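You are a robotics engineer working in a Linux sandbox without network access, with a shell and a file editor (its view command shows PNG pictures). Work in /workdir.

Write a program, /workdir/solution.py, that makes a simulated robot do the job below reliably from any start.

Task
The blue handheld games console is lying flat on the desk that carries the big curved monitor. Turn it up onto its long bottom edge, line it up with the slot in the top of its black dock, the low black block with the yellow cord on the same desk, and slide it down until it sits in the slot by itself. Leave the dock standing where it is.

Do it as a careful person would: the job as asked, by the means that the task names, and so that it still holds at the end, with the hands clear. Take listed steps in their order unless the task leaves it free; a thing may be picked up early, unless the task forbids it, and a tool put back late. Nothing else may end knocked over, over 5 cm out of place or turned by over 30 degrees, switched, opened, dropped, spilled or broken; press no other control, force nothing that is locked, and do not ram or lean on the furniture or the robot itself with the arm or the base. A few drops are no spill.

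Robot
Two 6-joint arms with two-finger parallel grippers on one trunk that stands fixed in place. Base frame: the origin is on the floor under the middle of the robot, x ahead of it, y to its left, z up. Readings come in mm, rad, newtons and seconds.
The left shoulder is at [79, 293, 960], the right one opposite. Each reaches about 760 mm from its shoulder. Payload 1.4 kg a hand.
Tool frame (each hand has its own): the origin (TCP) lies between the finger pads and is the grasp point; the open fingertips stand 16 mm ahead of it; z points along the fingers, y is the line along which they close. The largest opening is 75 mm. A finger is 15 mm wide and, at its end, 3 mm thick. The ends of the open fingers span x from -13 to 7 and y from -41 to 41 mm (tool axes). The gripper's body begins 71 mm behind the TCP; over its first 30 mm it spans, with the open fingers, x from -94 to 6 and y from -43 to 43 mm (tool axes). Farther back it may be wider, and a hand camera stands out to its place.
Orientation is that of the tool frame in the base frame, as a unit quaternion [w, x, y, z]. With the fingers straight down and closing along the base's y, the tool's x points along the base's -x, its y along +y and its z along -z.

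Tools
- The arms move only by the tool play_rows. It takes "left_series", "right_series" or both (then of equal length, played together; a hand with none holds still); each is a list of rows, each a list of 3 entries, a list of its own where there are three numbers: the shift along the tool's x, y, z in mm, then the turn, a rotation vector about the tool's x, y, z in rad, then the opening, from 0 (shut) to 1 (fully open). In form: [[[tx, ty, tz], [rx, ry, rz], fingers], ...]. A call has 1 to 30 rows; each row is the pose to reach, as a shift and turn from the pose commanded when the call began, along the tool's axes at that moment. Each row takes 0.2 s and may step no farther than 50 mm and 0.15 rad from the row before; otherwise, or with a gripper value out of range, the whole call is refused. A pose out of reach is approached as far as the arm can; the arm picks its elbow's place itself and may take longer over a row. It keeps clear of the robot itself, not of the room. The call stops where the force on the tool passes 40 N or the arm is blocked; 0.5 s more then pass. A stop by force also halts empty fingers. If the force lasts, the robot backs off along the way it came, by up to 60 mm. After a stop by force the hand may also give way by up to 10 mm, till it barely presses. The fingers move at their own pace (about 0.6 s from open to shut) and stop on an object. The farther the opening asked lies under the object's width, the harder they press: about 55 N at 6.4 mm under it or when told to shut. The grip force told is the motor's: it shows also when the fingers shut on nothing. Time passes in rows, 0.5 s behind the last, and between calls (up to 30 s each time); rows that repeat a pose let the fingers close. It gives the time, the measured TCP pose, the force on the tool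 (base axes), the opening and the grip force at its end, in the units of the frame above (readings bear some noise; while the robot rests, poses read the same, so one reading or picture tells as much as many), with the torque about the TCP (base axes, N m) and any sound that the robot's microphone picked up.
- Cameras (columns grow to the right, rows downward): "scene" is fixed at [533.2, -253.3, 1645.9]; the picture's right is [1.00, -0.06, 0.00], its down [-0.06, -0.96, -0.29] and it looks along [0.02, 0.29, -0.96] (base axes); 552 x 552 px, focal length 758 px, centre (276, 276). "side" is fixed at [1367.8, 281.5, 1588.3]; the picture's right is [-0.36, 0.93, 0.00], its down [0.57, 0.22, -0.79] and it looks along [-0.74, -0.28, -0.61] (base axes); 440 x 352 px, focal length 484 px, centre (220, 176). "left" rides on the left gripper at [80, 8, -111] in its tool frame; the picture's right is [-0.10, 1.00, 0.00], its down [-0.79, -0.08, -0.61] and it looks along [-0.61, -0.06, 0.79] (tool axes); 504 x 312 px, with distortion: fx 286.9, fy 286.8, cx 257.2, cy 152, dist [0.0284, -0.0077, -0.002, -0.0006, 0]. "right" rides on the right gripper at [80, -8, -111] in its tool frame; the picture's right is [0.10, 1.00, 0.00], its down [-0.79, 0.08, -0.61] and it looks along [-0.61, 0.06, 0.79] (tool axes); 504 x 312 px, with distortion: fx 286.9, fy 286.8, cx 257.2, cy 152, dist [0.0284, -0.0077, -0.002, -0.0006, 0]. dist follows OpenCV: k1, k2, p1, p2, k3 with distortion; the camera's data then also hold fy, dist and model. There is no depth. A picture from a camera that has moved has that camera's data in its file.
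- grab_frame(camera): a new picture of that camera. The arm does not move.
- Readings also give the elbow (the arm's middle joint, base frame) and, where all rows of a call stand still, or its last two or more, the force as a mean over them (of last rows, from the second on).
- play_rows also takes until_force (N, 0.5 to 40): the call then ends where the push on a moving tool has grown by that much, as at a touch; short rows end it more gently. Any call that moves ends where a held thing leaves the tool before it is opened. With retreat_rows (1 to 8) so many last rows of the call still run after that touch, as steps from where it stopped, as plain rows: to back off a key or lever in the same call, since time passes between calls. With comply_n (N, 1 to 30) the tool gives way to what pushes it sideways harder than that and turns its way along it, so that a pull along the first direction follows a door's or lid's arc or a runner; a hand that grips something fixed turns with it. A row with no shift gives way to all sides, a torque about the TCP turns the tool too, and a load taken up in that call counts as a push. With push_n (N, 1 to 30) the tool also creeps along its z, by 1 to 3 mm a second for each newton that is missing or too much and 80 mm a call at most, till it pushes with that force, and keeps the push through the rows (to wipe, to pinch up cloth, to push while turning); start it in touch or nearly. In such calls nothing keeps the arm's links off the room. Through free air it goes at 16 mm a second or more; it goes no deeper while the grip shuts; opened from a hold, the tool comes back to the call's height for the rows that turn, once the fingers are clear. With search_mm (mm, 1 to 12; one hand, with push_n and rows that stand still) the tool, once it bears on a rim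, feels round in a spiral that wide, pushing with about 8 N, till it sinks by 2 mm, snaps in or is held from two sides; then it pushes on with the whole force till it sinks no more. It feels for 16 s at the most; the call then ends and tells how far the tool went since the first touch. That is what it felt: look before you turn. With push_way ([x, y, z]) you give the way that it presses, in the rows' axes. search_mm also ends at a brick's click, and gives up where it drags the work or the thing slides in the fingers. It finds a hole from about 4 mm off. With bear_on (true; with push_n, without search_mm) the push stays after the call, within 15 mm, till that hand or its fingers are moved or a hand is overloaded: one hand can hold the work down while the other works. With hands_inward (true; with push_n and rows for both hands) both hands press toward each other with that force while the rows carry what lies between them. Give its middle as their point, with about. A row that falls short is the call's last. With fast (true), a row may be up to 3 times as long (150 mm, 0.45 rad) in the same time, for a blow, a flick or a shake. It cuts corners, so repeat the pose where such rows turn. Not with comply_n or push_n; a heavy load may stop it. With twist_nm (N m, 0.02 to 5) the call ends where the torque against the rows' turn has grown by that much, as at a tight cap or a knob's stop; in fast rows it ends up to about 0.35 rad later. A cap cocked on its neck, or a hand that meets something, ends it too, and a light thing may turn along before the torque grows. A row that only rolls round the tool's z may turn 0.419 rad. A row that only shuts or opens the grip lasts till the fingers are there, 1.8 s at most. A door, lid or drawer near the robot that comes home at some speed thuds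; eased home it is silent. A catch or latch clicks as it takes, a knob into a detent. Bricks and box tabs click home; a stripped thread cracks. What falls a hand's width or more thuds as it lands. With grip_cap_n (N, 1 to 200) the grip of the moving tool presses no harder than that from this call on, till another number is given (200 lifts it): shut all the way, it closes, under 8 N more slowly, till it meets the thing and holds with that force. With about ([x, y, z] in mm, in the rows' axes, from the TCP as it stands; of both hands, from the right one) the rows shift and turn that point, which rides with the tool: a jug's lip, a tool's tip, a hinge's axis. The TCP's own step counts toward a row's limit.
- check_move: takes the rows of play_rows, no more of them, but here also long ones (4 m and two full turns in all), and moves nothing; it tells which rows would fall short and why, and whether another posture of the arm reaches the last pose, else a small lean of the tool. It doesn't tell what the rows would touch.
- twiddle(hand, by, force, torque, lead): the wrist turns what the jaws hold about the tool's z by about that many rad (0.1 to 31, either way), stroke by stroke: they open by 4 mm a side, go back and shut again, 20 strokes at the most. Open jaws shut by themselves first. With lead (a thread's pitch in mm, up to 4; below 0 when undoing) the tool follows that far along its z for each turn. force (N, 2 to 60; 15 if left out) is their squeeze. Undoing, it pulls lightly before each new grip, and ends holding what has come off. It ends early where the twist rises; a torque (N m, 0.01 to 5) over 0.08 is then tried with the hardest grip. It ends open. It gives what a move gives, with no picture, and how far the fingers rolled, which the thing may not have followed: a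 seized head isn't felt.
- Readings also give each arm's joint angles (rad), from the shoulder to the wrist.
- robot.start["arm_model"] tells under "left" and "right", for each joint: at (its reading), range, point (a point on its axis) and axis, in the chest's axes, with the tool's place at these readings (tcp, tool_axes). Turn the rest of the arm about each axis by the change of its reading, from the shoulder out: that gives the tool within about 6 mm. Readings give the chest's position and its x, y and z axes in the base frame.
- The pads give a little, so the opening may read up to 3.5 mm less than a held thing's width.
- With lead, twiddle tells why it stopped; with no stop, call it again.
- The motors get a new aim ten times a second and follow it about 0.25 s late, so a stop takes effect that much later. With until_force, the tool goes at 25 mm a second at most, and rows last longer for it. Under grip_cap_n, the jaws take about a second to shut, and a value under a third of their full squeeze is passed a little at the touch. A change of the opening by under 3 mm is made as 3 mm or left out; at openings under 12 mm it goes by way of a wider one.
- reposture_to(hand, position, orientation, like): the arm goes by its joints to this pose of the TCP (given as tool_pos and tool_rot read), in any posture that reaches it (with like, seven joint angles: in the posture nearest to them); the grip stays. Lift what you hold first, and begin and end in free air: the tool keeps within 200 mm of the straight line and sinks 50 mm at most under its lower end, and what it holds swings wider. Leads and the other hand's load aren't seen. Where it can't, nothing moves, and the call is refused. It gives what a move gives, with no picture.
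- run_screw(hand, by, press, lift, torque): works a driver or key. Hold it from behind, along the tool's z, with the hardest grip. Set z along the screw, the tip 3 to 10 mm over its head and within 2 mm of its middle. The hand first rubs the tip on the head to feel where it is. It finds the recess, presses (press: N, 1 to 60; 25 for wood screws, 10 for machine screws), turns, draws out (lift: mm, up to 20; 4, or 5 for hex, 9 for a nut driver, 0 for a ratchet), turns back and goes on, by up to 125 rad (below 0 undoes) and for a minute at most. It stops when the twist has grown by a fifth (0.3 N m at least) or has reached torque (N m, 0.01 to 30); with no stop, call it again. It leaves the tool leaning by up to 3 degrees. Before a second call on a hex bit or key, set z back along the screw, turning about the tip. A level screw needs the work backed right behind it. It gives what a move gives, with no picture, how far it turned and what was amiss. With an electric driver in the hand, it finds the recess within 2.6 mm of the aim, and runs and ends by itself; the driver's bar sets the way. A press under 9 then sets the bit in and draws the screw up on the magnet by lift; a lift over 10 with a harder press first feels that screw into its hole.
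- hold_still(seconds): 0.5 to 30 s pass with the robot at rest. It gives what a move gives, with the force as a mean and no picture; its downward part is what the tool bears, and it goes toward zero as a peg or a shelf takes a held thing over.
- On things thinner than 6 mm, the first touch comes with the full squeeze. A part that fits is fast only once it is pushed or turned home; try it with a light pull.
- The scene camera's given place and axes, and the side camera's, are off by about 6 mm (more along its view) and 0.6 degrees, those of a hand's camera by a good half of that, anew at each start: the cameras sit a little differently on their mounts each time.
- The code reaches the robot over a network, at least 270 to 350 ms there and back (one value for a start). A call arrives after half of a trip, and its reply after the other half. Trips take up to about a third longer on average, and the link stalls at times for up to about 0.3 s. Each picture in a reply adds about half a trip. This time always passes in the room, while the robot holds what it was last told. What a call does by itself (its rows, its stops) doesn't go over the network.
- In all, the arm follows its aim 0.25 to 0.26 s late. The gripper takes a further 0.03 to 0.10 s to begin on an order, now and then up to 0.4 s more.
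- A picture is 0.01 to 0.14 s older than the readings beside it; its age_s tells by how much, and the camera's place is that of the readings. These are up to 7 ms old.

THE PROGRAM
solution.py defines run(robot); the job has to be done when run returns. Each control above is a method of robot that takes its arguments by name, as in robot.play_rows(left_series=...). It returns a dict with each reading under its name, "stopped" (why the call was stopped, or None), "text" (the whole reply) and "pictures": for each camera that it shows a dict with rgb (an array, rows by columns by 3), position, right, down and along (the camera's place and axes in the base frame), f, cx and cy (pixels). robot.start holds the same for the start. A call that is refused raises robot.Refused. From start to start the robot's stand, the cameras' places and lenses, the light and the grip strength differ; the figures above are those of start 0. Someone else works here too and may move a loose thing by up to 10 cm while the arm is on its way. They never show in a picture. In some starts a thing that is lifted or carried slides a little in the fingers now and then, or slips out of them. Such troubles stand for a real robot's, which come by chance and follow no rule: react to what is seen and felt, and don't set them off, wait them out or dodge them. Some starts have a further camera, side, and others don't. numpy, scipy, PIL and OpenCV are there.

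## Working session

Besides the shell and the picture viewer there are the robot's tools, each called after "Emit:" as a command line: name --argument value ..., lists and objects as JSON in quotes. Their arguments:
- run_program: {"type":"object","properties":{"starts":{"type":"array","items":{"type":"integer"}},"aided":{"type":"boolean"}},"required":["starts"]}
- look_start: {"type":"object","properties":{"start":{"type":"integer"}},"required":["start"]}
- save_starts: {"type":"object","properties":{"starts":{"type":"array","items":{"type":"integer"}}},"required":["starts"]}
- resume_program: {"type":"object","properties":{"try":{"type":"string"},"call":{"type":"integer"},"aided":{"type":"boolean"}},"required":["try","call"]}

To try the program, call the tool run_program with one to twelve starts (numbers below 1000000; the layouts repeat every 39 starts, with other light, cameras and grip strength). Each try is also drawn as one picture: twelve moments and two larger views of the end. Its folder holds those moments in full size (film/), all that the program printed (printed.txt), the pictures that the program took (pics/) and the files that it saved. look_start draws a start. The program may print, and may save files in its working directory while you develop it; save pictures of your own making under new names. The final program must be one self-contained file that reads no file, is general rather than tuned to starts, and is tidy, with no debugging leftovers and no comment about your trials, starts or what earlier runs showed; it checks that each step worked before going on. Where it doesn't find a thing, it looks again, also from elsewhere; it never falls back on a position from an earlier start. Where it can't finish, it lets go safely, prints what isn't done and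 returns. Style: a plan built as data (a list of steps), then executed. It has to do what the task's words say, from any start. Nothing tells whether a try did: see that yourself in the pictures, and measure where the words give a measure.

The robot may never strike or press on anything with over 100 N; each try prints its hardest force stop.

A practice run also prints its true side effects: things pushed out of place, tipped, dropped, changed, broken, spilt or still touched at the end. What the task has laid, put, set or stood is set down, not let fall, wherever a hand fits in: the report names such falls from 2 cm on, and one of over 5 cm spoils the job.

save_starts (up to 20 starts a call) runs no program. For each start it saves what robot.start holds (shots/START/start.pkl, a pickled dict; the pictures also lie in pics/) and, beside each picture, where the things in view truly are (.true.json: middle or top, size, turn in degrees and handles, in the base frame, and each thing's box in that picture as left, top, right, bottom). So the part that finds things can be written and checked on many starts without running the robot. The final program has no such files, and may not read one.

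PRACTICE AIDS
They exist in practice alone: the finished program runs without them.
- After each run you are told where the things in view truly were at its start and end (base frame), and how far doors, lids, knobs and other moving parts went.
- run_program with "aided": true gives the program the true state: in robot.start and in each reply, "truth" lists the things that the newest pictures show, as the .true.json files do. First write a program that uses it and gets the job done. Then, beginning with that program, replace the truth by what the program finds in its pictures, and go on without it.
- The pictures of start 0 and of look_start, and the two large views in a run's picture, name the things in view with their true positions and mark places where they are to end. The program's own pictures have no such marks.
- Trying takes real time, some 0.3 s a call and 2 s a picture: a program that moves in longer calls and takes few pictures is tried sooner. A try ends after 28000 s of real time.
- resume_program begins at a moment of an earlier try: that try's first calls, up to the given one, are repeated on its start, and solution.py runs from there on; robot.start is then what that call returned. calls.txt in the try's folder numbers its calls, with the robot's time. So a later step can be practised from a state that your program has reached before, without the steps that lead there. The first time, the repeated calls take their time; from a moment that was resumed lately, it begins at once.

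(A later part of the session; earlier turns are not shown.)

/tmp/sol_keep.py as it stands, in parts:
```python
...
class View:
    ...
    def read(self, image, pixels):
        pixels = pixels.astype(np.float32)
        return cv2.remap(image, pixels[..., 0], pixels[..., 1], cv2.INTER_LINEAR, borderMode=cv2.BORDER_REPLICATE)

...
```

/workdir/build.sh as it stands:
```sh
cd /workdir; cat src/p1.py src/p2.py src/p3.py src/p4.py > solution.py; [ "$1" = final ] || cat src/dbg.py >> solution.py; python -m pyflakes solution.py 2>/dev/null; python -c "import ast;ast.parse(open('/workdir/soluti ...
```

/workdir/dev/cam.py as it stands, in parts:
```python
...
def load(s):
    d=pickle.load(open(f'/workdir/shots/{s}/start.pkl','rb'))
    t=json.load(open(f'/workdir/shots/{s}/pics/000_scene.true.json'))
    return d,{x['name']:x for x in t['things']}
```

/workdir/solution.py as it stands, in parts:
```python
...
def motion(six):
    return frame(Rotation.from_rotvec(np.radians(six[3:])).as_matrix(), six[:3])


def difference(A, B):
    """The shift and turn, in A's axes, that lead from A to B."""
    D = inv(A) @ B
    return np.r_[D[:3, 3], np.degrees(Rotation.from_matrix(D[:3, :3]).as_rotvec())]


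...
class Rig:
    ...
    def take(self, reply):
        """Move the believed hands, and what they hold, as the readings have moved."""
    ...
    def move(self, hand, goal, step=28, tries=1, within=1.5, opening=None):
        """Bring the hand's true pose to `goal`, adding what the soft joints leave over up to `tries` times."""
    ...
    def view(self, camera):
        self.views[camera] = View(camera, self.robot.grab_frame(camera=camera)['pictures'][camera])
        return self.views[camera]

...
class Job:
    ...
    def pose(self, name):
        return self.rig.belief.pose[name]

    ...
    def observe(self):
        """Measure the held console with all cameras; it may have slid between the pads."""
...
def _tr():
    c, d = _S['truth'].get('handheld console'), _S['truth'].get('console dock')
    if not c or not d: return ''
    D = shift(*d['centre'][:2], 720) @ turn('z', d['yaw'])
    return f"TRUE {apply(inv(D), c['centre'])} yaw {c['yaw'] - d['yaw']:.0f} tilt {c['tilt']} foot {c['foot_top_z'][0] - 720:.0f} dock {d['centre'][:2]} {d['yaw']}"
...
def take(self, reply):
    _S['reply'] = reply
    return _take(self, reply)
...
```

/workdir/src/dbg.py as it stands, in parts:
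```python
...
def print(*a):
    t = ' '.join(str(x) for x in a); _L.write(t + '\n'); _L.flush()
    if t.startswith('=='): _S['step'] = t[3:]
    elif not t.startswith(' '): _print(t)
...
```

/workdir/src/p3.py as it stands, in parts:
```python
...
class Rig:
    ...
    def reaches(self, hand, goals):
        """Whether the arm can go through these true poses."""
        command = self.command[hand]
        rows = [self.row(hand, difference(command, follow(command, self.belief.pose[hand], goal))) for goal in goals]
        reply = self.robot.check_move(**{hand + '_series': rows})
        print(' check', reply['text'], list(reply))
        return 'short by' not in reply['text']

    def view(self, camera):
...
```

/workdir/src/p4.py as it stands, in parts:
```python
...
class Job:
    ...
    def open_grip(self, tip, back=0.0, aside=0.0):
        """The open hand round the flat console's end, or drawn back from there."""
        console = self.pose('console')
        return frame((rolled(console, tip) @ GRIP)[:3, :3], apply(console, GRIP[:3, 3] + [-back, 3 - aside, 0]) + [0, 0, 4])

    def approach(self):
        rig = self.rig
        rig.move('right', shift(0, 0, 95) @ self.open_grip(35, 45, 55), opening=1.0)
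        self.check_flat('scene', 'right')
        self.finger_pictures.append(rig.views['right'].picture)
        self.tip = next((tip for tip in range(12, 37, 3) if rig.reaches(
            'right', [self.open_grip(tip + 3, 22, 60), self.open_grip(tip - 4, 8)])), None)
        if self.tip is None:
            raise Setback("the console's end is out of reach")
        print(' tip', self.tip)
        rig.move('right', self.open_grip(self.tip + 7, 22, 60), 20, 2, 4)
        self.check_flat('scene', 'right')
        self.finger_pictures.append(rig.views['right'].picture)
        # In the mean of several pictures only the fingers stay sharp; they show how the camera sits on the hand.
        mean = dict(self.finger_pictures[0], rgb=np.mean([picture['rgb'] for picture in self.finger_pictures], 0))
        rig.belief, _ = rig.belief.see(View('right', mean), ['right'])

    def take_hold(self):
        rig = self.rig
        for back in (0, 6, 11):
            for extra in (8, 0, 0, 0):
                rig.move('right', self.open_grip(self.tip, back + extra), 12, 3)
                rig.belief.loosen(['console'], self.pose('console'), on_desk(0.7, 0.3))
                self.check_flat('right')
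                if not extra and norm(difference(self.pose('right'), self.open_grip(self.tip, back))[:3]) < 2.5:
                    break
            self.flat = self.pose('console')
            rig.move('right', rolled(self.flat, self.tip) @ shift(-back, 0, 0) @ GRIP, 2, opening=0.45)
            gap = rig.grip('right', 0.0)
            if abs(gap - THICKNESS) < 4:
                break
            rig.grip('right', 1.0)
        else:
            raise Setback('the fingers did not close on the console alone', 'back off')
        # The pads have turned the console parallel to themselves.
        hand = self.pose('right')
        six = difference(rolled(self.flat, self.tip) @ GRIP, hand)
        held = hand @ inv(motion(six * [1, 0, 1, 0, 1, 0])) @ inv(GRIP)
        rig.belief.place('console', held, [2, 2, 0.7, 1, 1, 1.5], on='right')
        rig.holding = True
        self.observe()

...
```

```bash
cd /workdir && python dev/summ.py 013; sed -n '/== approach/,/== turn/p;/== line/,$p' runs/013_start22/log.txt | grep -v "^  #.* \(left\|right\) " | cut -c1-250
```

```text
  22 t 102 dock {} grip [ 1. -7.  0.] [ 1. -8.  2.] miss 0 err [1.3 1.5 1.9] | [-1.8 -1.3 58. ] yaw 0 tilt 0 foot 12 tip 33
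  24 t 90 dock {} grip [-3.  6. -0.] [-3.  7. -1.] miss 0 err [1.2 1.1 1.6] | [-2.6 1.4 58. ] yaw 0 tilt 0 foot 12 tip 12
== approach
   right at [ 441. -172.  833.] cmd [ 94.2  96.  -31.3] moved [ 97.   95.  -26.5] off [ 2.  -2.6  4. ] [-0.3 -0.4  0.2] F [0.8, -2.0, 3.8] gap 75.1 q4 -0.97 t 18.0   
  #14 scene cons:0.92/64 EST [-107.9 -228.     9. ] ypr [-27.2   0.    0. ] grip [-41.7 -51.8 103.8] [ 23.8   0.3 -25.5] TRUE [-107.2 -227.3    9. ] yaw -28 tilt 90 foot 0 dock [578.0, 135.0] 28.0
 check right hand would fall short: row 1, 2 (row 1: joint 4 at its end (1 is at the shoulder); short by 34.0 mm and 0.14 rad; no clear posture reaches the last pose from here; it does with the tool turned by [-0.175, 0.192, -0.035] rad about the bas
 check right hand would fall short: row 1, 2 (row 1: joint 4 at its end (1 is at the shoulder); short by 29.0 mm and 0.105 rad; no clear posture reaches the last pose from here; it does with the tool turned by [-0.175, 0.192, -0.035] rad about the ba
 check right hand would fall short: row 1, 2 (row 1: joint 4 at its end (1 is at the shoulder); short by 21.0 mm and 0.07 rad; no clear posture reaches the last pose from here; it does with the tool turned by [-0.175, 0.192, -0.052] rad about the bas
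 check right hand would fall short: row 1, 2 (row 1: joint 4 at its end (1 is at the shoulder); short by 12.0 mm and 0.035 rad; no clear posture reaches the last pose from here; it does with the tool turned by [-0.175, 0.175, -0.052] rad about the ba
 check right hand would fall short: row 2 (row 2: joint 4 at its end (1 is at the shoulder); short by 61.0 mm and 0.14 rad; no clear posture reaches the last pose from here; it does with the tool turned by [-0.175, 0.175, -0.07] rad about the base ax
 check right hand would fall short: row 2 (row 2: joint 4 at its end (1 is at the shoulder); short by 41.0 mm and 0.087 rad; no clear posture reaches the last pose from here; it does with the tool turned by [-0.175, 0.175, -0.07] rad about the base a
 check right hand would fall short: row 2 (row 2: joint 4 at its end (1 is at the shoulder); short by 11.0 mm and 0.035 rad; no clear posture reaches the last pose from here; it does with the tool turned by [-0.175, 0.175, -0.087] rad about the base 
 check every row is in reach ['stopped', 'text', 'every row is in reach', 'truth', 'pictures']
 tip 33
   right at [ 452. -177.  745.] cmd [ 11.2 -13.4 -87.1] moved [  7.9  -9.6 -87.9] off [-1.3  1.1  3.2] [ 0.5 -0.   0.1] F [-0.9, -1.4, 3.8] gap 75.1 q4 -1.33 t 23.8   
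   right at [ 459. -178.  747.] cmd [ 3.3 -3.8  0.8] moved [ 5.3 -4.3  1.9] off [0.6 0.6 4.4] [ 0.2 -0.4  0.2] F [-0.9, -0.5, 1.6] gap 75.1 q4 -1.33 t 25.0   
  #16 scene cons:0.91/65 EST [-108. -228.    9.] ypr [-27.2   0.    0. ] grip [-20.  -56.6   5.1] [ 27.9  -0.  -28.7] TRUE [-107.2 -227.3    9. ] yaw -28 tilt 90 foot 0 dock [578.0, 135.0] 28.0
== take hold
   right at [ 468. -122.  743.] cmd [35.8 47.2 -1.5] moved [34.7 46.1 -4. ] off [-0.4 -0.5  1.8] [0.  0.1 0.1] F [1.0, -1.1, 4.2] gap 75.1 q4 -1.42 t 28.2   
   right at [ 468. -120.  744.] cmd [1.1 1.1 2.5] moved [0.7 1.5 1.4] off [-0.8 -0.1  0.7] [-0.1  0.   0.1] F [-1.2, -1.4, 1.7] gap 75.1 q4 -1.44 t 29.5   
   right at [ 472. -119.  742.] cmd [ 7.4 -2.1  4.7] moved [ 3.8 -1.6 -1.7] off [-4.4  0.4 -5.7] [-0.2  0.8  0.1] F [-0.8, -0.1, -3.5] gap 75.1 q4 -1.40 t 31.4   
   right at [ 477. -118.  749.] cmd [ 3.5 -0.5  6.4] moved [ 4.5 -1.1  6.5] off [-3.4 -0.1 -5.6] [-0.   0.7 -0.1] F [-0.8, -0.8, -3.0] gap 75.1 q4 -1.39 t 32.7   
   right at [ 474. -108.  769.] cmd [ 4.2 10.2 26.6] moved [ 2.4 10.5 19.6] off [ -5.1   0.2 -12.5] [ 0.9  2.3 -0.6] F [1.8, -0.9, -5.6] gap 33.5 q4 -1.30 t 37.1   
   right at [ 477. -103.  780.] cmd [0. 0. 0.] moved [ 4.7  2.6 11.2] off [-0.5  2.8 -1.3] [1.3 0.1 0.5] F [0.4, -0.4, -3.5] gap 17.8 q4 -1.33 t 38.5   
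  #23 scene cons:0.91/58 EST [ -97.  -207.5   35. ] ypr [-26.3  -0.6 -30.9] grip [ 1.3 -6.3  0.9] [0.6 0.2 0.1] TRUE [ -92.9 -206.6   32. ] yaw -27 tilt 58 foot 0 dock [578.0, 135.0] 28.0
== turn it up
== line it up
   right at [475.  84. 873.] cmd [-7.5 47.9 -5.3] moved [-7.8 45.7  3.2] off [-21.6  -5.8 -35.5] [-1.6  6.9  0.7] F [-3.5, -3.2, -4.2] gap 17.8 q4 0.01 t 67.8   
   right at [475.  85. 869.] cmd [ 0.3  2.2 -8.5] moved [ 0.4  1.7 -4.8] off [-21.5  -6.3 -31.8] [-1.7  6.6  0.7] F [-3.9, -5.5, -2.1] gap 17.8 q4 0.02 t 69.1   
   right at [475.  86. 867.] cmd [-0.1  0.5 -3.7] moved [ 0.4  0.8 -2. ] off [-21.   -6.  -30.1] [-1.6  6.5  0.7] F [-6.1, -7.6, -2.7] gap 17.8 q4 0.02 t 70.3   
  #38 scene cons:0.78/30 EST [ -8.1 -12.5 110.1] ypr [ -0.1  -0.4 -90.4] grip [ 0.3 -6.8  0.1] [ 0.5 -0.5  0. ] TRUE [ -7.  -13.2 109. ] yaw 0 tilt 1 foot 61 dock [578.0, 135.0] 28.0
   right at [466.  95. 857.] cmd [-2.6 12.1 -9.4] moved [-3.9 11.9 -9.5] off [-22.3  -6.2 -30.2] [-2.1  6.9  1. ] F [-3.5, -4.4, -1.8] gap 17.8 q4 0.02 t 73.4   
   right at [468.  97. 859.] cmd [1.3 0.2 0.1] moved [2.7 0.6 1.7] off [-20.9  -5.8 -28.6] [-2.   6.5  0.8] F [-0.4, -0.5, -1.6] gap 17.8 q4 0.01 t 74.7   
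   right at [468.  98. 859.] cmd [-1.4 -0.4 -1.6] moved [0.4 0.8 0.3] off [-19.   -4.7 -26.7] [-1.8  6.   0.7] F [-0.4, 0.0, -1.6] gap 17.8 q4 0.00 t 75.9   
  #41 scene cons:0.83/32 EST [ -9.2   1.6 102.5] ypr [  0.1  -0.8 -90. ] grip [ 0.7 -7.  -0.1] [ 0.4 -0.1 -0. ] TRUE [ -8.5   1.1 101. ] yaw 0 tilt 1 foot 53 dock [578.0, 135.0] 28.0
== slide it down
   right at [468.  96. 849.] cmd [  0.3  -1.4 -12.5] moved [-0.  -1.1 -9.9] off [-19.3  -4.4 -24.1] [-1.7  5.8  0.7] F [1.0, 3.2, -2.8] gap 17.8 q4 -0.01 t 79.3   
  #44 scene cons:0.80/30 EST [-10.1   2.8  91.4] ypr [  0.2  -0.4 -90.1] grip [ 0.5 -7.6 -0.2] [ 0.3  0.6 -0.1] TRUE [-9.4  1.6 90. ] yaw 0 tilt 0 foot 44 dock [578.0, 135.0] 28.0
   right at [468.  94. 847.] cmd [ 1.4 -2.4  0.8] moved [-0.9 -1.8 -2.1] off [-21.6  -3.8 -27. ] [-2.   6.   0.8] F [-3.1, -3.9, -2.4] gap 17.8 q4 -0.00 t 82.4   
  #47 scene cons:0.71/25 EST [-11.6   1.1  88.9] ypr [  0.2  -0.1 -90.4] grip [ 0.6 -7.7 -0.3] [ 0.2  1.  -0.1] TRUE [-10.3  -0.2  87. ] yaw 0 tilt 1 foot 41 dock [578.0, 135.0] 28.0
   right at [469.  93. 830.] cmd [  2.7  -0.8 -13.9] moved [  0.1  -1.4 -17. ] off [-24.2  -4.4 -30.1] [-2.4  6.9  0.6] F [-3.8, -3.2, -1.4] gap 17.8 q4 -0.02 t 85.6   
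  #50 scene cons:0.91/21 EST [-12.   -1.6  70.4] ypr [ -0.2   0.8 -90.4] grip [ 0.2 -7.8 -0.3] [ 0.2  1.  -0.1] TRUE [-11.2  -2.   69. ] yaw 0 tilt 1 foot 20 dock [578.0, 135.0] 28.0
   right at [476.  97. 819.] cmd [  8.2   1.1 -12.9] moved [  7.7  -0.  -11.5] off [-24.7  -5.5 -28.6] [-1.9  6.7  0.6] F [-4.8, -3.9, -1.7] gap 17.8 q4 -0.07 t 89.2   
  #53 scene cons:0.97/23 EST [-3.5 -0.7 59.7] ypr [  0.   -0.5 -89.4] grip [ 0.1 -9.  -0.2] [ 0.2  1.4 -0.1] TRUE [-2.3 -2.2 58. ] yaw 0 tilt 1 foot 12 dock [578.0, 135.0] 28.0
   right at [475.  98. 818.] cmd [-23.   -4.5 -29.4] moved [-0.3  1.8 -0.6] off [-2.   0.8  0.1] [0.5 0.2 0.3] F [-2.4, -1.9, -0.5] gap 17.8 q4 -0.05 t 94.5   
  #56 scene cons:0.94/23 EST [-3.5 -0.7 60.8] ypr [  0.2  -0.1 -89.6] grip [ 0.9 -8.1 -0.1] [ 0.2  1.5 -0.2] TRUE [-2.3 -2.2 59. ] yaw 0 tilt 1 foot 11 dock [578.0, 135.0] 28.0
== let go
   right at [475.  98. 818.] cmd [-3.  0.  0.] moved [-0.3 -0.2 -0.5] off [ 0.7  0.6 -0.4] [0.3 0.1 0.1] F [1.9, 2.5, -0.2] gap 26.7 q4 -0.05 t 97.5   
   right at [434.  74. 812.] cmd [-45.   0.   0.] moved [-47.   -2.6  -5.2] off [-1.4 -2.  -5.6] [-0.3  1.2  0.2] F [4.6, 3.9, -1.3] gap 26.7 q4 -0.14 t 99.6   
   right at [414.   9. 856.] cmd [-50. -50.  40.] moved [-48.3 -47.   43.2] off [ 0.3  1.  -2.4] [-0.1  0.4 -0. ] F [3.8, 6.4, -1.7] gap 74.5 q4 -0.16 t 102.1   
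== check the seat
  #59 scene cons:0.90/55 EST [-3.   0.7 59.6] ypr [  0.2  -0.6 -87.1] grip [-95.4 -51.4 -50. ] [ 3.4  2.3 -2. ] TRUE [-1.8 -1.3 58. ] yaw 0 tilt 0 foot 12 dock [578.0, 135.0] 28.0
['console', 'dock', 'console'] [3.2 2.6 3.3]
```

```bash
cd /workdir && python - <<'EOF'
s=open('src/p4.py').read()
s=s.replace("self.open_grip(tip - 4, 8)","self.open_grip(tip - 2, 2)").replace("self.open_grip(self.tip, back + extra)","self.open_grip(self.tip + extra / 2, back + extra)")
open('src/p4.py','w').write(s)
s=open('src/p3.py').read()
s=s.replace("""        reply = self.robot.check_move(**{hand + '_series': rows})
        print(' check', reply['text'], list(reply))
        return 'short by' not in reply['text']
""","""        return 'fall short' not in self.robot.check_move(**{hand + '_series': rows})['text']
""")
open('src/p3.py','w').write(s)
EOF
sh build.sh
```

```text
(no output)
```

Emit:
run_program --starts '[25,26,28,29,30,31,32,33,34,35,36,37]' --aided true

```text
start 25: the program ran to its end; ended at 96 s after 88 calls; force stops 0; side effects: none; picture: runs/014_start25/film.png
truly, at the start (base frame, mm): handheld console middle [640.0, -66.0, 729.0], turned 0.0 degrees; console dock slot top [628.0, 185.0, 732.0], turned 28.0 degrees; console dock middle [628.0, 185.0, 770.0], turned 28.0 degrees
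truly, at the end (base frame, mm): handheld console middle [624.0, 184.0, 778.0], turned 29.0 degrees; console dock slot top [628.0, 185.0, 732.0], turned 28.0 degrees; console dock middle [628.0, 185.0, 770.0], turned 28.0 degrees; coiled earphone lead middle [900.0, -20.0, 724.0], turned 117.0 degrees
truly, parts that move: curved monitor power button slides from 0 (shut) to 2 (open) mm: -0 at the start, -0 to -0 on the way, -0 at the end
['console', 'dock', 'console'] [4.5 1.9 3.8]

start 26: the program ran to its end; ended at 110 s after 100 calls; force stops 0; side effects: none; picture: runs/014_start26/film.png
truly, at the start (base frame, mm): handheld console middle [590.0, -116.0, 729.0], turned 0.0 degrees; console dock slot top [578.0, 135.0, 732.0], turned 28.0 degrees; console dock middle [578.0, 135.0, 770.0], turned 28.0 degrees; curved monitor power button middle [669.0, 39.0, 901.0], slid to -0.0 (shut 0.0, open 2.0)
truly, at the end (base frame, mm): handheld console middle [576.0, 136.0, 778.0], turned 28.0 degrees; console dock slot top [578.0, 135.0, 732.0], turned 28.0 degrees; console dock middle [578.0, 135.0, 770.0], turned 28.0 degrees; curved monitor power button middle [669.0, 39.0, 901.0], slid to -0.0 (shut 0.0, open 2.0); coiled earphone lead middle [850.0, -70.0, 724.0], turned 117.0 degrees
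truly, parts that move: curved monitor power button slides from 0 (shut) to 2 (open) mm: -0 at the start, -0 to -0 on the way, -0 at the end
['console', 'dock', 'console'] [2.7 2.6 6.2]

start 28: the program ran to its end; ended at 107 s after 97 calls; force stops 0; side effects: none; picture: runs/014_start28/film.png
truly, at the start (base frame, mm): handheld console middle [590.0, -116.0, 729.0], turned 0.0 degrees; console dock slot top [578.0, 135.0, 732.0], turned 28.0 degrees; console dock middle [578.0, 135.0, 770.0], turned 28.0 degrees; curved monitor power button middle [669.0, 39.0, 901.0], slid to -0.0 (shut 0.0, open 2.0)
truly, at the end (base frame, mm): handheld console middle [575.0, 132.0, 778.0], turned 29.0 degrees; console dock slot top [578.0, 135.0, 732.0], turned 28.0 degrees; console dock middle [578.0, 135.0, 770.0], turned 28.0 degrees; curved monitor power button middle [669.0, 39.0, 901.0], slid to -0.0 (shut 0.0, open 2.0); coiled earphone lead middle [850.0, -70.0, 724.0], turned 117.0 degrees
truly, parts that move: curved monitor power button slides from 0 (shut) to 2 (open) mm: -0 at the start, -0 to -0 on the way, -0 at the end
['console', 'dock', 'console'] [4.5 1.3 2.1]

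start 29: the program ran to its end; ended at 107 s after 98 calls; force stops 0; side effects: none; picture: runs/014_start29/film.png
truly, at the start (base frame, mm): handheld console middle [640.0, -116.0, 729.0], turned 0.0 degrees; console dock slot top [628.0, 135.0, 732.0], turned 28.0 degrees; console dock middle [628.0, 135.0, 770.0], turned 28.0 degrees; curved monitor power button middle [719.0, 39.0, 901.0], slid to -0.0 (shut 0.0, open 2.0)
truly, at the end (base frame, mm): handheld console middle [623.0, 133.0, 778.0], turned 29.0 degrees; console dock slot top [628.0, 135.0, 732.0], turned 28.0 degrees; console dock middle [628.0, 135.0, 770.0], turned 28.0 degrees; curved monitor power button middle [719.0, 39.0, 901.0], slid to -0.0 (shut 0.0, open 2.0)
truly, parts that move: curved monitor power button slides from 0 (shut) to 2 (open) mm: -0 at the start, -0 to -0 on the way, -0 at the end
['console', 'dock', 'console'] [6.6 2.2 3.9]

start 30: the program ran to its end; ended at 93 s after 90 calls; force stops 0; side effects: none; picture: runs/014_start30/film.png
truly, at the start (base frame, mm): handheld console middle [590.0, -116.0, 729.0], turned 0.0 degrees; console dock slot top [578.0, 135.0, 732.0], turned 28.0 degrees; console dock middle [578.0, 135.0, 770.0], turned 28.0 degrees
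truly, at the end (base frame, mm): handheld console middle [576.0, 134.0, 778.0], turned 28.0 degrees; console dock slot top [578.0, 135.0, 732.0], turned 28.0 degrees; console dock middle [578.0, 135.0, 770.0], turned 28.0 degrees
truly, parts that move: curved monitor power button slides from 0 (shut) to 2 (open) mm: -0 at the start, -0 to -0 on the way, -0 at the end
['console', 'dock', 'console'] [4.1 2.6 2.8]

start 31: the program ran to its end; ended at 103 s after 98 calls; force stops 0; side effects: none; picture: runs/014_start31/film.png
truly, at the start (base frame, mm): handheld console middle [640.0, -116.0, 729.0], turned 0.0 degrees; console dock slot top [628.0, 135.0, 732.0], turned 28.0 degrees; console dock middle [628.0, 135.0, 770.0], turned 28.0 degrees; curved monitor power button middle [719.0, 39.0, 901.0], slid to -0.0 (shut 0.0, open 2.0)
truly, at the end (base frame, mm): handheld console middle [625.0, 135.0, 778.0], turned 28.0 degrees; console dock slot top [628.0, 135.0, 732.0], turned 28.0 degrees; console dock middle [628.0, 135.0, 770.0], turned 28.0 degrees; curved monitor power button middle [719.0, 39.0, 901.0], slid to -0.0 (shut 0.0, open 2.0); coiled earphone lead middle [900.0, -70.0, 724.0], turned 117.0 degrees
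truly, parts that move: curved monitor power button slides from 0 (shut) to 2 (open) mm: -0 at the start, -0 to -0 on the way, -0 at the end
['console', 'dock', 'console'] [3.4 3.9 6.9]

start 32: the program ran to its end; ended at 93 s after 87 calls; force stops 0; side effects: none; picture: runs/014_start32/film.png
truly, at the start (base frame, mm): handheld console middle [590.0, -116.0, 729.0], turned 0.0 degrees; console dock slot top [578.0, 135.0, 732.0], turned 28.0 degrees; console dock middle [578.0, 135.0, 770.0], turned 28.0 degrees
truly, at the end (base frame, mm): handheld console middle [576.0, 133.0, 778.0], turned 29.0 degrees; console dock slot top [578.0, 135.0, 732.0], turned 28.0 degrees; console dock middle [578.0, 135.0, 770.0], turned 28.0 degrees; coiled earphone lead middle [850.0, -70.0, 724.0], turned 117.0 degrees
truly, parts that move: curved monitor power button slides from 0 (shut) to 2 (open) mm: -0 at the start, -0 to -0 on the way, -0 at the end
['console', 'dock', 'console'] [4.1 1.6 1.7]

start 33: the program ran to its end; ended at 100 s after 86 calls; force stops 0; side effects: none; picture: runs/014_start33/film.png
truly, at the start (base frame, mm): handheld console middle [640.0, -116.0, 729.0], turned 0.0 degrees; console dock slot top [628.0, 135.0, 732.0], turned 28.0 degrees; console dock middle [628.0, 135.0, 770.0], turned 28.0 degrees
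truly, at the end (base frame, mm): handheld console middle [627.0, 134.0, 778.0], turned 28.0 degrees; console dock slot top [628.0, 135.0, 732.0], turned 28.0 degrees; console dock middle [628.0, 135.0, 770.0], turned 28.0 degrees; coiled earphone lead middle [900.0, -70.0, 724.0], turned 117.0 degrees
truly, parts that move: curved monitor power button slides from 0 (shut) to 2 (open) mm: -0 at the start, -0 to -0 on the way, -0 at the end
['console', 'dock', 'console'] [2.9 2.3 1.5]

start 34: the program ran to its end; ended at 102 s after 96 calls; force stops 0; side effects: none; picture: runs/014_start34/film.png
truly, at the start (base frame, mm): handheld console middle [590.0, -116.0, 729.0], turned 0.0 degrees; console dock slot top [578.0, 135.0, 732.0], turned 28.0 degrees; console dock middle [578.0, 135.0, 770.0], turned 28.0 degrees; curved monitor power button middle [669.0, 39.0, 901.0], slid to -0.0 (shut 0.0, open 2.0)
truly, at the end (base frame, mm): handheld console middle [577.0, 134.0, 778.0], turned 28.0 degrees; console dock slot top [578.0, 135.0, 732.0], turned 28.0 degrees; console dock middle [578.0, 135.0, 770.0], turned 28.0 degrees; curved monitor power button middle [669.0, 39.0, 901.0], slid to -0.0 (shut 0.0, open 2.0); coiled earphone lead middle [850.0, -70.0, 724.0], turned 117.0 degrees
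truly, parts that move: curved monitor power button slides from 0 (shut) to 2 (open) mm: -0 at the start, -0 to -0 on the way, -0 at the end
['console', 'dock', 'console'] [2.9 4.1 5. ]

start 35: the program ran to its end; ended at 96 s after 88 calls; force stops 0; side effects: none; picture: runs/014_start35/film.png
truly, at the start (base frame, mm): handheld console middle [640.0, -116.0, 729.0], turned 0.0 degrees; console dock slot top [628.0, 135.0, 732.0], turned 28.0 degrees; console dock middle [628.0, 135.0, 770.0], turned 28.0 degrees; curved monitor power button middle [719.0, 39.0, 901.0], slid to -0.0 (shut 0.0, open 2.0)
truly, at the end (base frame, mm): handheld console middle [626.0, 135.0, 778.0], turned 28.0 degrees; console dock slot top [628.0, 135.0, 732.0], turned 28.0 degrees; console dock middle [628.0, 135.0, 770.0], turned 28.0 degrees; curved monitor power button middle [719.0, 39.0, 901.0], slid to -0.0 (shut 0.0, open 2.0); coiled earphone lead middle [900.0, -70.0, 724.0], turned 117.0 degrees
truly, parts that move: curved monitor power button slides from 0 (shut) to 2 (open) mm: -0 at the start, -0 to -0 on the way, -0 at the end
['console', 'dock', 'console'] [2.7 3.3 4.8]

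start 36: the program ran to its end; ended at 128 s after 111 calls; force stops 0; side effects: none; picture: runs/014_start36/film.png
truly, at the start (base frame, mm): handheld console middle [640.0, -116.0, 729.0], turned 0.0 degrees; console dock slot top [628.0, 135.0, 732.0], turned 28.0 degrees; console dock middle [628.0, 135.0, 770.0], turned 28.0 degrees; curved monitor power button middle [719.0, 39.0, 901.0], slid to -0.0 (shut 0.0, open 2.0)
truly, at the end (base frame, mm): handheld console middle [629.0, 134.0, 778.0], turned 28.0 degrees; console dock slot top [628.0, 135.0, 732.0], turned 28.0 degrees; console dock middle [628.0, 135.0, 770.0], turned 28.0 degrees; curved monitor power button middle [719.0, 39.0, 901.0], slid to -0.0 (shut 0.0, open 2.0); coiled earphone lead middle [900.0, -70.0, 724.0], turned 117.0 degrees
truly, parts that move: curved monitor power button slides from 0 (shut) to 2 (open) mm: -0 at the start, -0 to -0 on the way, -0 at the end
['console', 'dock', 'console'] [1.3 3.  0.7]

start 37: the program ran to its end; ended at 96 s after 89 calls; force stops 0; side effects: none; picture: runs/014_start37/film.png
truly, at the start (base frame, mm): handheld console middle [640.0, -116.0, 729.0], turned 0.0 degrees; console dock slot top [628.0, 135.0, 732.0], turned 28.0 degrees; console dock middle [628.0, 135.0, 770.0], turned 28.0 degrees
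truly, at the end (base frame, mm): handheld console middle [625.0, 134.0, 778.0], turned 28.0 degrees; console dock slot top [628.0, 135.0, 732.0], turned 28.0 degrees; console dock middle [628.0, 135.0, 770.0], turned 28.0 degrees; coiled earphone lead middle [900.0, -70.0, 724.0], turned 117.0 degrees
truly, parts that move: curved monitor power button slides from 0 (shut) to 2 (open) mm: -0 at the start, -0 to -0 on the way, -0 at the end
['console', 'dock', 'console'] [3.9 1.  1.7]
```

```bash
cd /workdir; python dev/summ.py 014
```

```text
  25 t 94 dock {} grip [ 0.  6. -2.] [ 2.  5. -2.] miss 0 err [1.  0.9 1.4] | [-4. 1. 58.] yaw 1 tilt 0 foot 12 tip 15
  26 t 108 dock {} grip [-1.  1. -2.] [-1.  2. -9.] miss 0 err [1.8 1.4 1.3] | [-1.3 1.8 58. ] yaw 0 tilt 0 foot 12 tip 24 take:STOP stopped in row 4 (right hand): the
  28 t 105 dock {} grip [ 2. -2. -1.] [ 1. -1. -2.] miss 2 err [1.2 1.  0.8] | [-4.1 -1.2 58. ] yaw 1 tilt 0 foot 12 tip 27
  29 t 106 dock {} grip [-3.  6.  2.] [  5. -12.  -2.] miss 0 err [2.1 1.8 2.3] | [-5.4 0.6 58. ] yaw 1 tilt 0 foot 12 tip 12
  30 t 92 dock {} grip [-3. -6. -2.] [-3. -5. -4.] miss 0 err [1.  1.1 1.6] | [-2.2 0.1 58. ] yaw 0 tilt 0 foot 12 tip 30
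  31 t 102 dock {} grip [-1.  2. -0.] [ 1.  4. -5.] miss 4 err [2.1 1.2 2. ] | [-2.6 1.4 58. ] yaw 0 tilt 0 foot 12 tip 12
  32 t 91 dock {} grip [-1.  4. -1.] [ 0.  3. -0.] miss 0 err [1.5 0.9 1.8] | [-2.7 -0.8 58. ] yaw 1 tilt 0 foot 12 tip 21
  33 t 98 dock {} grip [-2.  3.  0.] [-0.  5. -1.] miss 0 err [1.7 1.4 1.4] | [-1.4 -0.4 58. ] yaw 0 tilt 0 foot 12 tip 12
  34 t 100 dock {} grip [-2.  2.  0.] [-1.  3. -3.] miss 0 err [1.9 1.6 2.1] | [-1.4 -0.4 58. ] yaw 0 tilt 0 foot 12 tip 18
  35 t 95 dock {} grip [-1.  6.  0.] [-0.  5.  1.] miss 0 err [1.5 1.3 1.5] | [-1.8 0.9 58. ] yaw 0 tilt 0 foot 12 tip 12
  36 t 126 dock {} grip [-0.  4. -2.] [-0.  4. -4.] miss 1 err [1.2 0.8 2. ] | [ 0.4 -1.4 58. ] yaw 0 tilt 0 foot 12 tip 12
  37 t 95 dock {} grip [-3.  6. -0.] [-2.  6.  0.] miss 0 err [1.2 1.  0.5] | [-3.1 0.5 58. ] yaw 0 tilt 0 foot 12 tip 12
```

```bash
cd /workdir && grep STOP runs/014_start26/log.txt | cut -c150-500; echo; sed -n '/== take/,/== let/p' runs/014_start29/log.txt | grep -v "^  #.* \(left\|right\) " | sed 's/ dock \[.*//; s/ F \[.*\] gap/ gap/' | cut -c1-200; echo; sed -n '/== turn/,/== let/p' runs/014_start36/log.txt | grep  "==\|scene" | sed 's/ dock \[.*//' | cut -c1-200
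```

```text
 37.2 STOP stopped in row 4 (right hand): the held thing left the tool; the commanded pose is now the measured one  

== take hold
   right at [ 525. -124.  730.] cmd [45.  48.2  0.9] moved [43.8 45.9  0.2] off [-0.8 -2.   2.9] [-0.5 -0.1  0.2] gap 74.9 q4 -1.42 t 24.9   
   right at [ 526. -122.  731.] cmd [1.2 2.3 0.7] moved [1.8 2.3 0.2] off [-0.2 -2.   2.5] [-0.5 -0.4  0.3] gap 74.9 q4 -1.41 t 26.2   
   right at [ 532. -120.  732.] cmd [ 5.4 -2.4  1.5] moved [ 6.3 -1.6  1.3] off [ 0.7 -1.3  2.2] [-0.1  0.  -0.2] gap 74.9 q4 -1.45 t 28.0   
   right at [ 532. -120.  732.] cmd [-0.8 -0.7  0.2] moved [-0.4 -0.   0.1] off [ 1.1 -0.6  2.1] [ 0.1  0.3 -0.4] gap 74.9 q4 -1.45 t 29.3   
   right at [ 527. -121.  731.] cmd [-0.7 -1.5  7.8] moved [-4.   1.1 -0.7] off [-2.2  2.1 -6.4] [ 0.6  1.3 -0.3] gap 33.5 q4 -1.44 t 31.5   
   right at [ 529. -120.  740.] cmd [0. 0. 0.] moved [2.  0.6 8.4] off [-0.2  2.7  2. ] [ 0.3 -0.1  0.8] gap 17.6 q4 -1.46 t 32.9   
  #23 scene cons:0.93/59 EST [-105.3 -225.2   19.8] ypr [-26.7  -0.4 -12. ] grip [-4.3  5.9  0.4] [-0.   0.8  0.3] TRUE [-105.4 -226.    18. ] yaw -28 tilt 78 foot 0
== turn it up
   right at [ 523. -106.  767.] cmd [ 7.2 15.8 40.2] moved [ 1.5 15.  27.3] off [ -5.8   1.9 -10.9] [1.2 2.1 0. ] gap 17.6 q4 -0.82 t 37.3   
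   right at [ 522. -105.  768.] cmd [ 5.7  0.8 12.9] moved [-1.1  1.1  0.8] off [-12.6   2.2 -22.9] [ 1.5  4.5 -0.7] gap 17.6 q4 -0.81 t 38.5   
  #26 scene cons:0.93/53 EST [-111.1 -215.1   43.4] ypr [-29.7   0.6 -41. ] grip [-3.3  5.6  0.3] [-0.   1.5  0.3] TRUE [-109.2 -216.    39. ] yaw -30 tilt 49 foot -1
   right at [522. -63. 796.] cmd [29.2 37.  28.4] moved [19.5 37.  28.2] off [-22.2   2.2 -23.1] [1.  5.3 0.9] gap 17.6 q4 -0.01 t 44.2   
   right at [537. -56. 804.] cmd [9.6 0.1 0.2] moved [16.7 -1.   7.6] off [-15.2   1.1 -15.8] [0.5 4.4 0.9] gap 17.9 q4 0.01 t 45.4   
   right at [537. -57. 802.] cmd [-7.   1.1 -7.4] moved [-0.2 -0.4 -1.7] off [ -8.4  -0.5 -10.1] [0.3 2.9 0.7] gap 17.6 q4 -0.01 t 46.7   
  #29 scene cons:0.95/41 EST [ -82.3 -177.5   52.2] ypr [-27.4   2.3 -90.1] grip [  2.3 -11.3  -0. ] [ 0.  -3.3  0.4] TRUE [ -81.4 -176.5   51. ] yaw -28 tilt 4 foot -3
   right at [529. -62. 800.] cmd [-3.5 -1.6 14.4] moved [-9.2 -0.3 -1.6] off [-14.1   0.8 -26.1] [0.6 4.6 0.6] gap 17.6 q4 -0.05 t 49.5   
   right at [527. -63. 807.] cmd [ 5.7 -1.3 16. ] moved [-2.3 -0.6  6.6] off [-22.    1.5 -35.6] [0.6 6.8 0.8] gap 17.6 q4 -0.03 t 50.9   
   right at [529. -62. 809.] cmd [ 8.  -0.7  9.4] moved [2.6 0.1 2.3] off [-27.3   2.3 -42.7] [0.6 8.3 1. ] gap 17.6 q4 -0.03 t 52.2   
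  #32 scene cons:0.94/42 EST [ -91.7 -178.6   58.1] ypr [-27.2   3.1 -90.7] grip [  2.2 -10.4  -0. ] [ 0.  -4.9  0.4] TRUE [ -90.8 -177.1   59. ] yaw -28 tilt 3 foot 7
   right at [540. -57. 820.] cmd [ 5.9 -0.8  6.9] moved [11.4 -0.6 10.5] off [-21.9   2.4 -39.1] [0.9 7.7 1.2] gap 17.6 q4 -0.10 t 55.3   
   right at [535. -61. 817.] cmd [-5.5 -0.2 -3.6] moved [-6.  -1.  -3.1] off [-22.3   1.6 -38.7] [0.7 7.5 1.2] gap 17.6 q4 -0.12 t 56.5   
  #35 scene cons:0.92/44 EST [ -85.2 -180.8   70.9] ypr [-27.4   0.  -89.9] grip [  1.9 -10.3  -0. ] [ 0.  -5.2  0.4] TRUE [ -84.1 -179.5   71. ] yaw -28 tilt 1 foot 25
== bring it to the dock
   right at [572.   9. 829.] cmd [66.  45.9  5. ] moved [65.  44.6 12. ] off [-23.3   0.3 -31.7] [-0.1  6.5  0. ] gap 17.6 q4 -0.04 t 60.8   
   right at [571.  11. 821.] cmd [ 1.   1.3 -7. ] moved [ 0.7  1.5 -7.4] off [-23.7   0.5 -32.1] [-0.2  6.9  0.2] gap 17.6 q4 -0.02 t 62.0   
  #38 scene cons:0.80/36 EST [ -7.9 -83.7  73.1] ypr [  0.1   1.1 -89.1] grip [  2.2 -10.2  -0.1] [ 0.  -5.1  0.4] TRUE [ -7.  -83.5  74. ] yaw 0 tilt 1 foot 27
   right at [559.  30. 834.] cmd [ 0.2 24.8 32.9] moved [-1.9 22.3 12.4] off [-25.7  -2.  -52.5] [-1.   8.8  0.8] gap 17.6 q4 0.05 t 65.5   
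   right at [562.  33. 855.] cmd [ 2.   2.5 20.5] moved [ 4.3  2.1 20.9] off [-23.4  -2.4 -52.1] [-1.   8.7  0.3] gap 17.6 q4 0.06 t 66.7   
   right at [562.  34. 857.] cmd [-2.3  0.4 -0.4] moved [0.2 0.4 2.8] off [-20.9  -2.3 -48.9] [-0.9  8.2  0.1] gap 17.6 q4 0.05 t 67.9   
  #41 scene cons:0.83/40 EST [ -4.8 -62.  111.6] ypr [ -0.5  -0.5 -90. ] grip [  2.6 -10.4  -0. ] [ 0.1 -4.8  0.4] TRUE [ -4.7 -62.1 111. ] yaw -1 tilt 1 foot 63
== line it up
   right at [528.  72. 855.] cmd [-8.7 51.1 -4.6] moved [-11.8  50.   -2.7] off [-24.   -3.4 -46.9] [-1.5  8.4  1. ] gap 17.6 q4 0.07 t 71.4   
   right at [529.  73. 856.] cmd [ 3.2  1.1 -1.9] moved [1.4 0.1 1.5] off [-25.7  -4.4 -43.5] [-1.9  8.1  0.9] gap 17.6 q4 0.06 t 72.7   
   right at [531.  75. 859.] cmd [ 1.7  1.  -3.4] moved [2.1 0.8 3.2] off [-25.3  -4.5 -36.8] [-1.8  7.6  0.4] gap 17.6 q4 0.07 t 73.9   
  #44 scene cons:0.64/32 EST [-12.4 -10.1 115.8] ypr [ -0.4  -0.7 -89.8] grip [  3.6 -10.4  -0.1] [ 0.1 -4.8  0.3] TRUE [-11.5 -10.9 115. ] yaw 0 tilt 1 foot 66
   right at [533.  77. 861.] cmd [-2.1 -0.5 -8.5] moved [2.6 0.6 1.3] off [-20.7  -3.5 -27.1] [-1.3  6.1  0.3] gap 17.6 q4 0.05 t 77.0   
   right at [530.  74. 852.] cmd [-4.7 -1.1 -9.8] moved [-4.  -1.1 -9.2] off [-20.   -3.4 -26.5] [-1.1  6.2  0.4] gap 17.6 q4 0.07 t 78.3   
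  #47 scene cons:0.64/31 EST [-14.8  -8.1 106.3] ypr [  0.    0.1 -89.8] grip [  4.1 -10.3  -0.3] [ 0.1 -4.8  0.3] TRUE [-14.1  -9.5 104. ] yaw 0 tilt 0 foot 58
   right at [526.  80. 843.] cmd [-0.4  8.3 -6.5] moved [-1.2  7.  -8.6] off [-20.7  -4.7 -28.5] [-1.2  6.5  0.6] gap 17.6 q4 0.06 t 81.2   
   right at [525.  82. 844.] cmd [0.7 1.3 2.1] moved [0.1 2.2 0.8] off [-21.4  -3.8 -29.8] [-1.5  6.6  0.5] gap 17.6 q4 0.05 t 82.5   
   right at [525.  81. 843.] cmd [ 0.7 -0.9  1.3] moved [ 0.1 -0.5 -0.4] off [-22.   -3.3 -31.5] [-1.5  6.9  0.7] gap 17.6 q4 0.05 t 83.7   
  #50 scene cons:0.75/35 EST [-15.9  -0.5  97.5] ypr [  0.2   0.2 -90.3] grip [  3.9 -10.6  -0.3] [ 0.1 -4.5  0.2] TRUE [-15.2  -1.   96. ] yaw 0 tilt 0 foot 50
== slide it down
   right at [527.  81. 831.] cmd [  2.9   0.7 -14.3] moved [  1.6  -0.6 -12.7] off [-23.3  -4.6 -29.9] [-1.8  7.1  0.7] gap 17.6 q4 0.03 t 87.0   
  #53 scene cons:0.80/37 EST [-14.9  -0.1  84.5] ypr [  0.3   0.1 -90.4] grip [  3.9 -11.1  -0.1] [ 0.2 -4.   0.3] TRUE [-13.9  -0.5  83. ] yaw 0 tilt 0 foot 37
   right at [528.  84. 817.] cmd [  2.    0.5 -14.2] moved [  2.2   1.4 -13.6] off [-23.   -3.7 -29.3] [-1.8  6.9  0.7] gap 17.6 q4 -0.02 t 90.2   
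  #56 scene cons:0.48/14 EST [-12.3   0.5  71.3] ypr [  0.1  -0.4 -90.1] grip [  3.7 -11.4  -0. ] [ 0.3 -3.5  0.3] TRUE [-11.6  -0.6  70. ] yaw 0 tilt 0 foot 24
   right at [532.  87. 805.] cmd [  4.8  -0.4 -11.5] moved [  5.1   0.8 -12. ] off [-22.8  -2.5 -29.7] [-1.6  6.4  0.8] gap 17.6 q4 -0.03 t 93.4   
  #59 scene cons:0.66/10 EST [-8.   2.9 59.5] ypr [  0.5  -0.9 -89.8] grip [  4.8 -11.7  -0. ] [ 0.2 -2.8  0.1] TRUE [-6.2  1.1 58. ] yaw 0 tilt 0 foot 12
   right at [532.  88. 806.] cmd [-21.1  -4.4 -29.6] moved [0.7 1.  0.9] off [-1.   2.9  0.7] [0.3 0.3 0.4] gap 17.6 q4 0.01 t 98.6   
  #62 scene cons:0.61/8 EST [-7.   2.8 60.2] ypr [  0.4  -0.2 -89.7] grip [  5.1 -11.8  -0.1] [ 0.1 -2.4  0. ] TRUE [-4.9  1.5 59. ] yaw 0 tilt 1 foot 12
== let go

== turn it up
  #27 scene cons:0.88/91 EST [-112.3 -216.1   42.6] ypr [-27.9   2.4 -41.5] grip [-0.3  3.9 -0.3] [-0.  -1.5 -0.1] TRUE [-109.6 -214.7   41. ] yaw -28 tilt 48 foot -2
  #30 scene cons:0.96/75 EST [ -84.2 -179.1   71.1] ypr [-26.3   1.1 -90.9] grip [-1.2  4.6 -0.5] [ 0.1 -2.   0.1] TRUE [ -82.2 -176.    73. ] yaw -26 tilt 1 foot 26
== bring it to the dock
  #33 scene cons:0.84/74 EST [ -1.9 -87.8  70.6] ypr [ -0.3  -0.3 -89.6] grip [-1.9  3.5 -0.6] [ 0.2 -1.6  0.1] TRUE [ -2.1 -84.9  72. ] yaw 0 tilt 1 foot 24
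  #36 scene cons:0.92/80 EST [ -0.1 -58.5 115.1] ypr [ -0.1  -0.8 -90.4] grip [-2.   3.5 -0.6] [ 0.3 -1.4  0.2] TRUE [ -1.  -57.2 115. ] yaw 0 tilt 1 foot 67
  #39 scene cons:0.92/84 EST [ -3.6 -56.9 109.4] ypr [  0.2  -0.2 -89.9] grip [-2.   3.3 -0.7] [ 0.3 -1.5  0.3] TRUE [ -3.6 -55.8 110. ] yaw 0 tilt 0 foot 63
== line it up
  #42 scene cons:0.94/75 EST [ -8.6 -12.5 108.9] ypr [ -0.2  -0.5 -89.8] grip [-2.2  2.9 -0.8] [ 0.4 -1.2  0.1] TRUE [ -8.8 -12.3 108. ] yaw 0 tilt 1 foot 61
  #45 scene cons:0.95/48 EST [-8.6  2.1 95.5] ypr [  0.1   0.2 -90. ] grip [-2.3  2.3 -1. ] [ 0.5 -1.3 -0. ] TRUE [-8.  2. 95.] yaw 0 tilt 1 foot 48
  #48 scene cons:0.93/48 EST [-10.6   1.2  93.4] ypr [  0.    0.7 -90.2] grip [-2.2  2.2 -1.1] [ 0.5 -1.3 -0. ] TRUE [-9.8  0.7 93. ] yaw 0 tilt 1 foot 45
  #51 scene cons:0.92/50 EST [ -7.9   0.5 102.2] ypr [ -0.   -0.1 -90.1] grip [-2.2  2.1 -1.2] [ 0.5 -1.4 -0.1] TRUE [ -6.7   0.2 102. ] yaw 0 tilt 1 foot 55
== slide it down
  #54 scene cons:0.94/52 EST [ -3.3  -0.3 107.6] ypr [ -0.   -1.7 -89.8] grip [-1.7  2.6 -1.3] [ 0.4 -1.2 -0.1] TRUE [ -2.7  -0.8 106. ] yaw 0 tilt 1 foot 57
  #57 scene cons:0.94/50 EST [-5.9 -1.1 97.6] ypr [ -0.1  -0.5 -90. ] grip [-1.8  2.8 -1.3] [ 0.4 -1.1 -0.2] TRUE [-5.4 -1.7 97. ] yaw 0 tilt 1 foot 50
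  #60 scene cons:0.95/44 EST [-9.8 -1.7 71.9] ypr [ -0.    4.3 -90.2] grip [-1.6  3.  -1.3] [ 0.4 -4.3 -0.2] TRUE [-9. -2. 70.] yaw 0 tilt 5 foot 14
  #63 scene cons:0.96/49 EST [-0.9  0.6 62. ] ypr [  0.2   0.2 -89.3] grip [-0.5  3.7 -1.1] [ 0.3 -4.4 -0.3] TRUE [ 0.  0. 60.] yaw 0 tilt 1 foot 12
  #66 scene cons:0.95/48 EST [-1.4 -0.1 60.6] ypr [ -0.    0.  -89.7] grip [-0.4  3.9 -1.1] [ 0.4 -4.4 -0.4] TRUE [-0.5 -0.9 59. ] yaw 0 tilt 1 foot 12
== let go
```

```bash
cd /workdir && cat > dev/fault_drop.py <<'EOF'


# ---- fault injection: loosen the grip at some point of the way
_FAULTS = FAULTLIST
def _drop(job):
    rig = job.rig
    print('FAULT drop at', _tr())
    row = [[0, 0, 0], [0, 0, 0], 0.0]
    rig.take(rig.robot.play_rows(right_series=[row] * 6, grip_cap_n=1))
    print(' after loosening', _S['reply']['stopped'], _S['reply']['right_finger_gap'])
    rig.take(rig.robot.play_rows(right_series=[row] * 3, grip_cap_n=200))
    rig.view('scene'); print('after', _S['reply']['right_finger_gap'], _tr())
_carry = Job.carry
def carry(self, goal, *a, **k):
    key = int(abs(self.rig.robot.start['right_tool_pos'][0]) * 10) % len(_FAULTS)
    step, n, part = _FAULTS[key]
    _S.setdefault('count', {}); c = _S['count'][_S['step']] = _S['count'].get(_S['step'], 0) + 1
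    if _S['step'].startswith(step) and c == n and not _S.get('done'):
        _S['done'] = True; print('fault', _FAULTS[key])
        C = self.pose('console'); mid = C @ motion(difference(C, goal) * part)
        self.rig.move('right', mid @ inv(C) @ self.pose('right'), 12, 2, 3)
        self.rig.view('scene'); _drop(self)
        if STOPAFTER: raise SystemError
        return self.observe()
    return _carry(self, goal, *a, **k)
Job.carry = carry
_run2 = run
def run(robot):
    try: _run2(robot)
    except SystemError: pass
EOF
sh build.sh; sed "s/FAULTLIST/[('turn',2,0.5),('turn',2,1),('bring',1,1),('line',1,0),('line',1,0.5),('line',1,0.0),('line',1,1)]/; s/STOPAFTER/True/" dev/fault_drop.py >> solution.py; python - <<'EOF'
import pickle
for s in range(12):
    d=pickle.load(open(f'/workdir/shots/{s}/start.pkl','rb')); print(s,int(abs(d['right_tool_pos'][0])*10)%7,end='; ')
EOF
```

```text
0 3; 1 1; 2 6; 3 2; 4 6; 5 1; 6 2; 7 3; 8 4; 9 0; 10 4; 11 6; 
```

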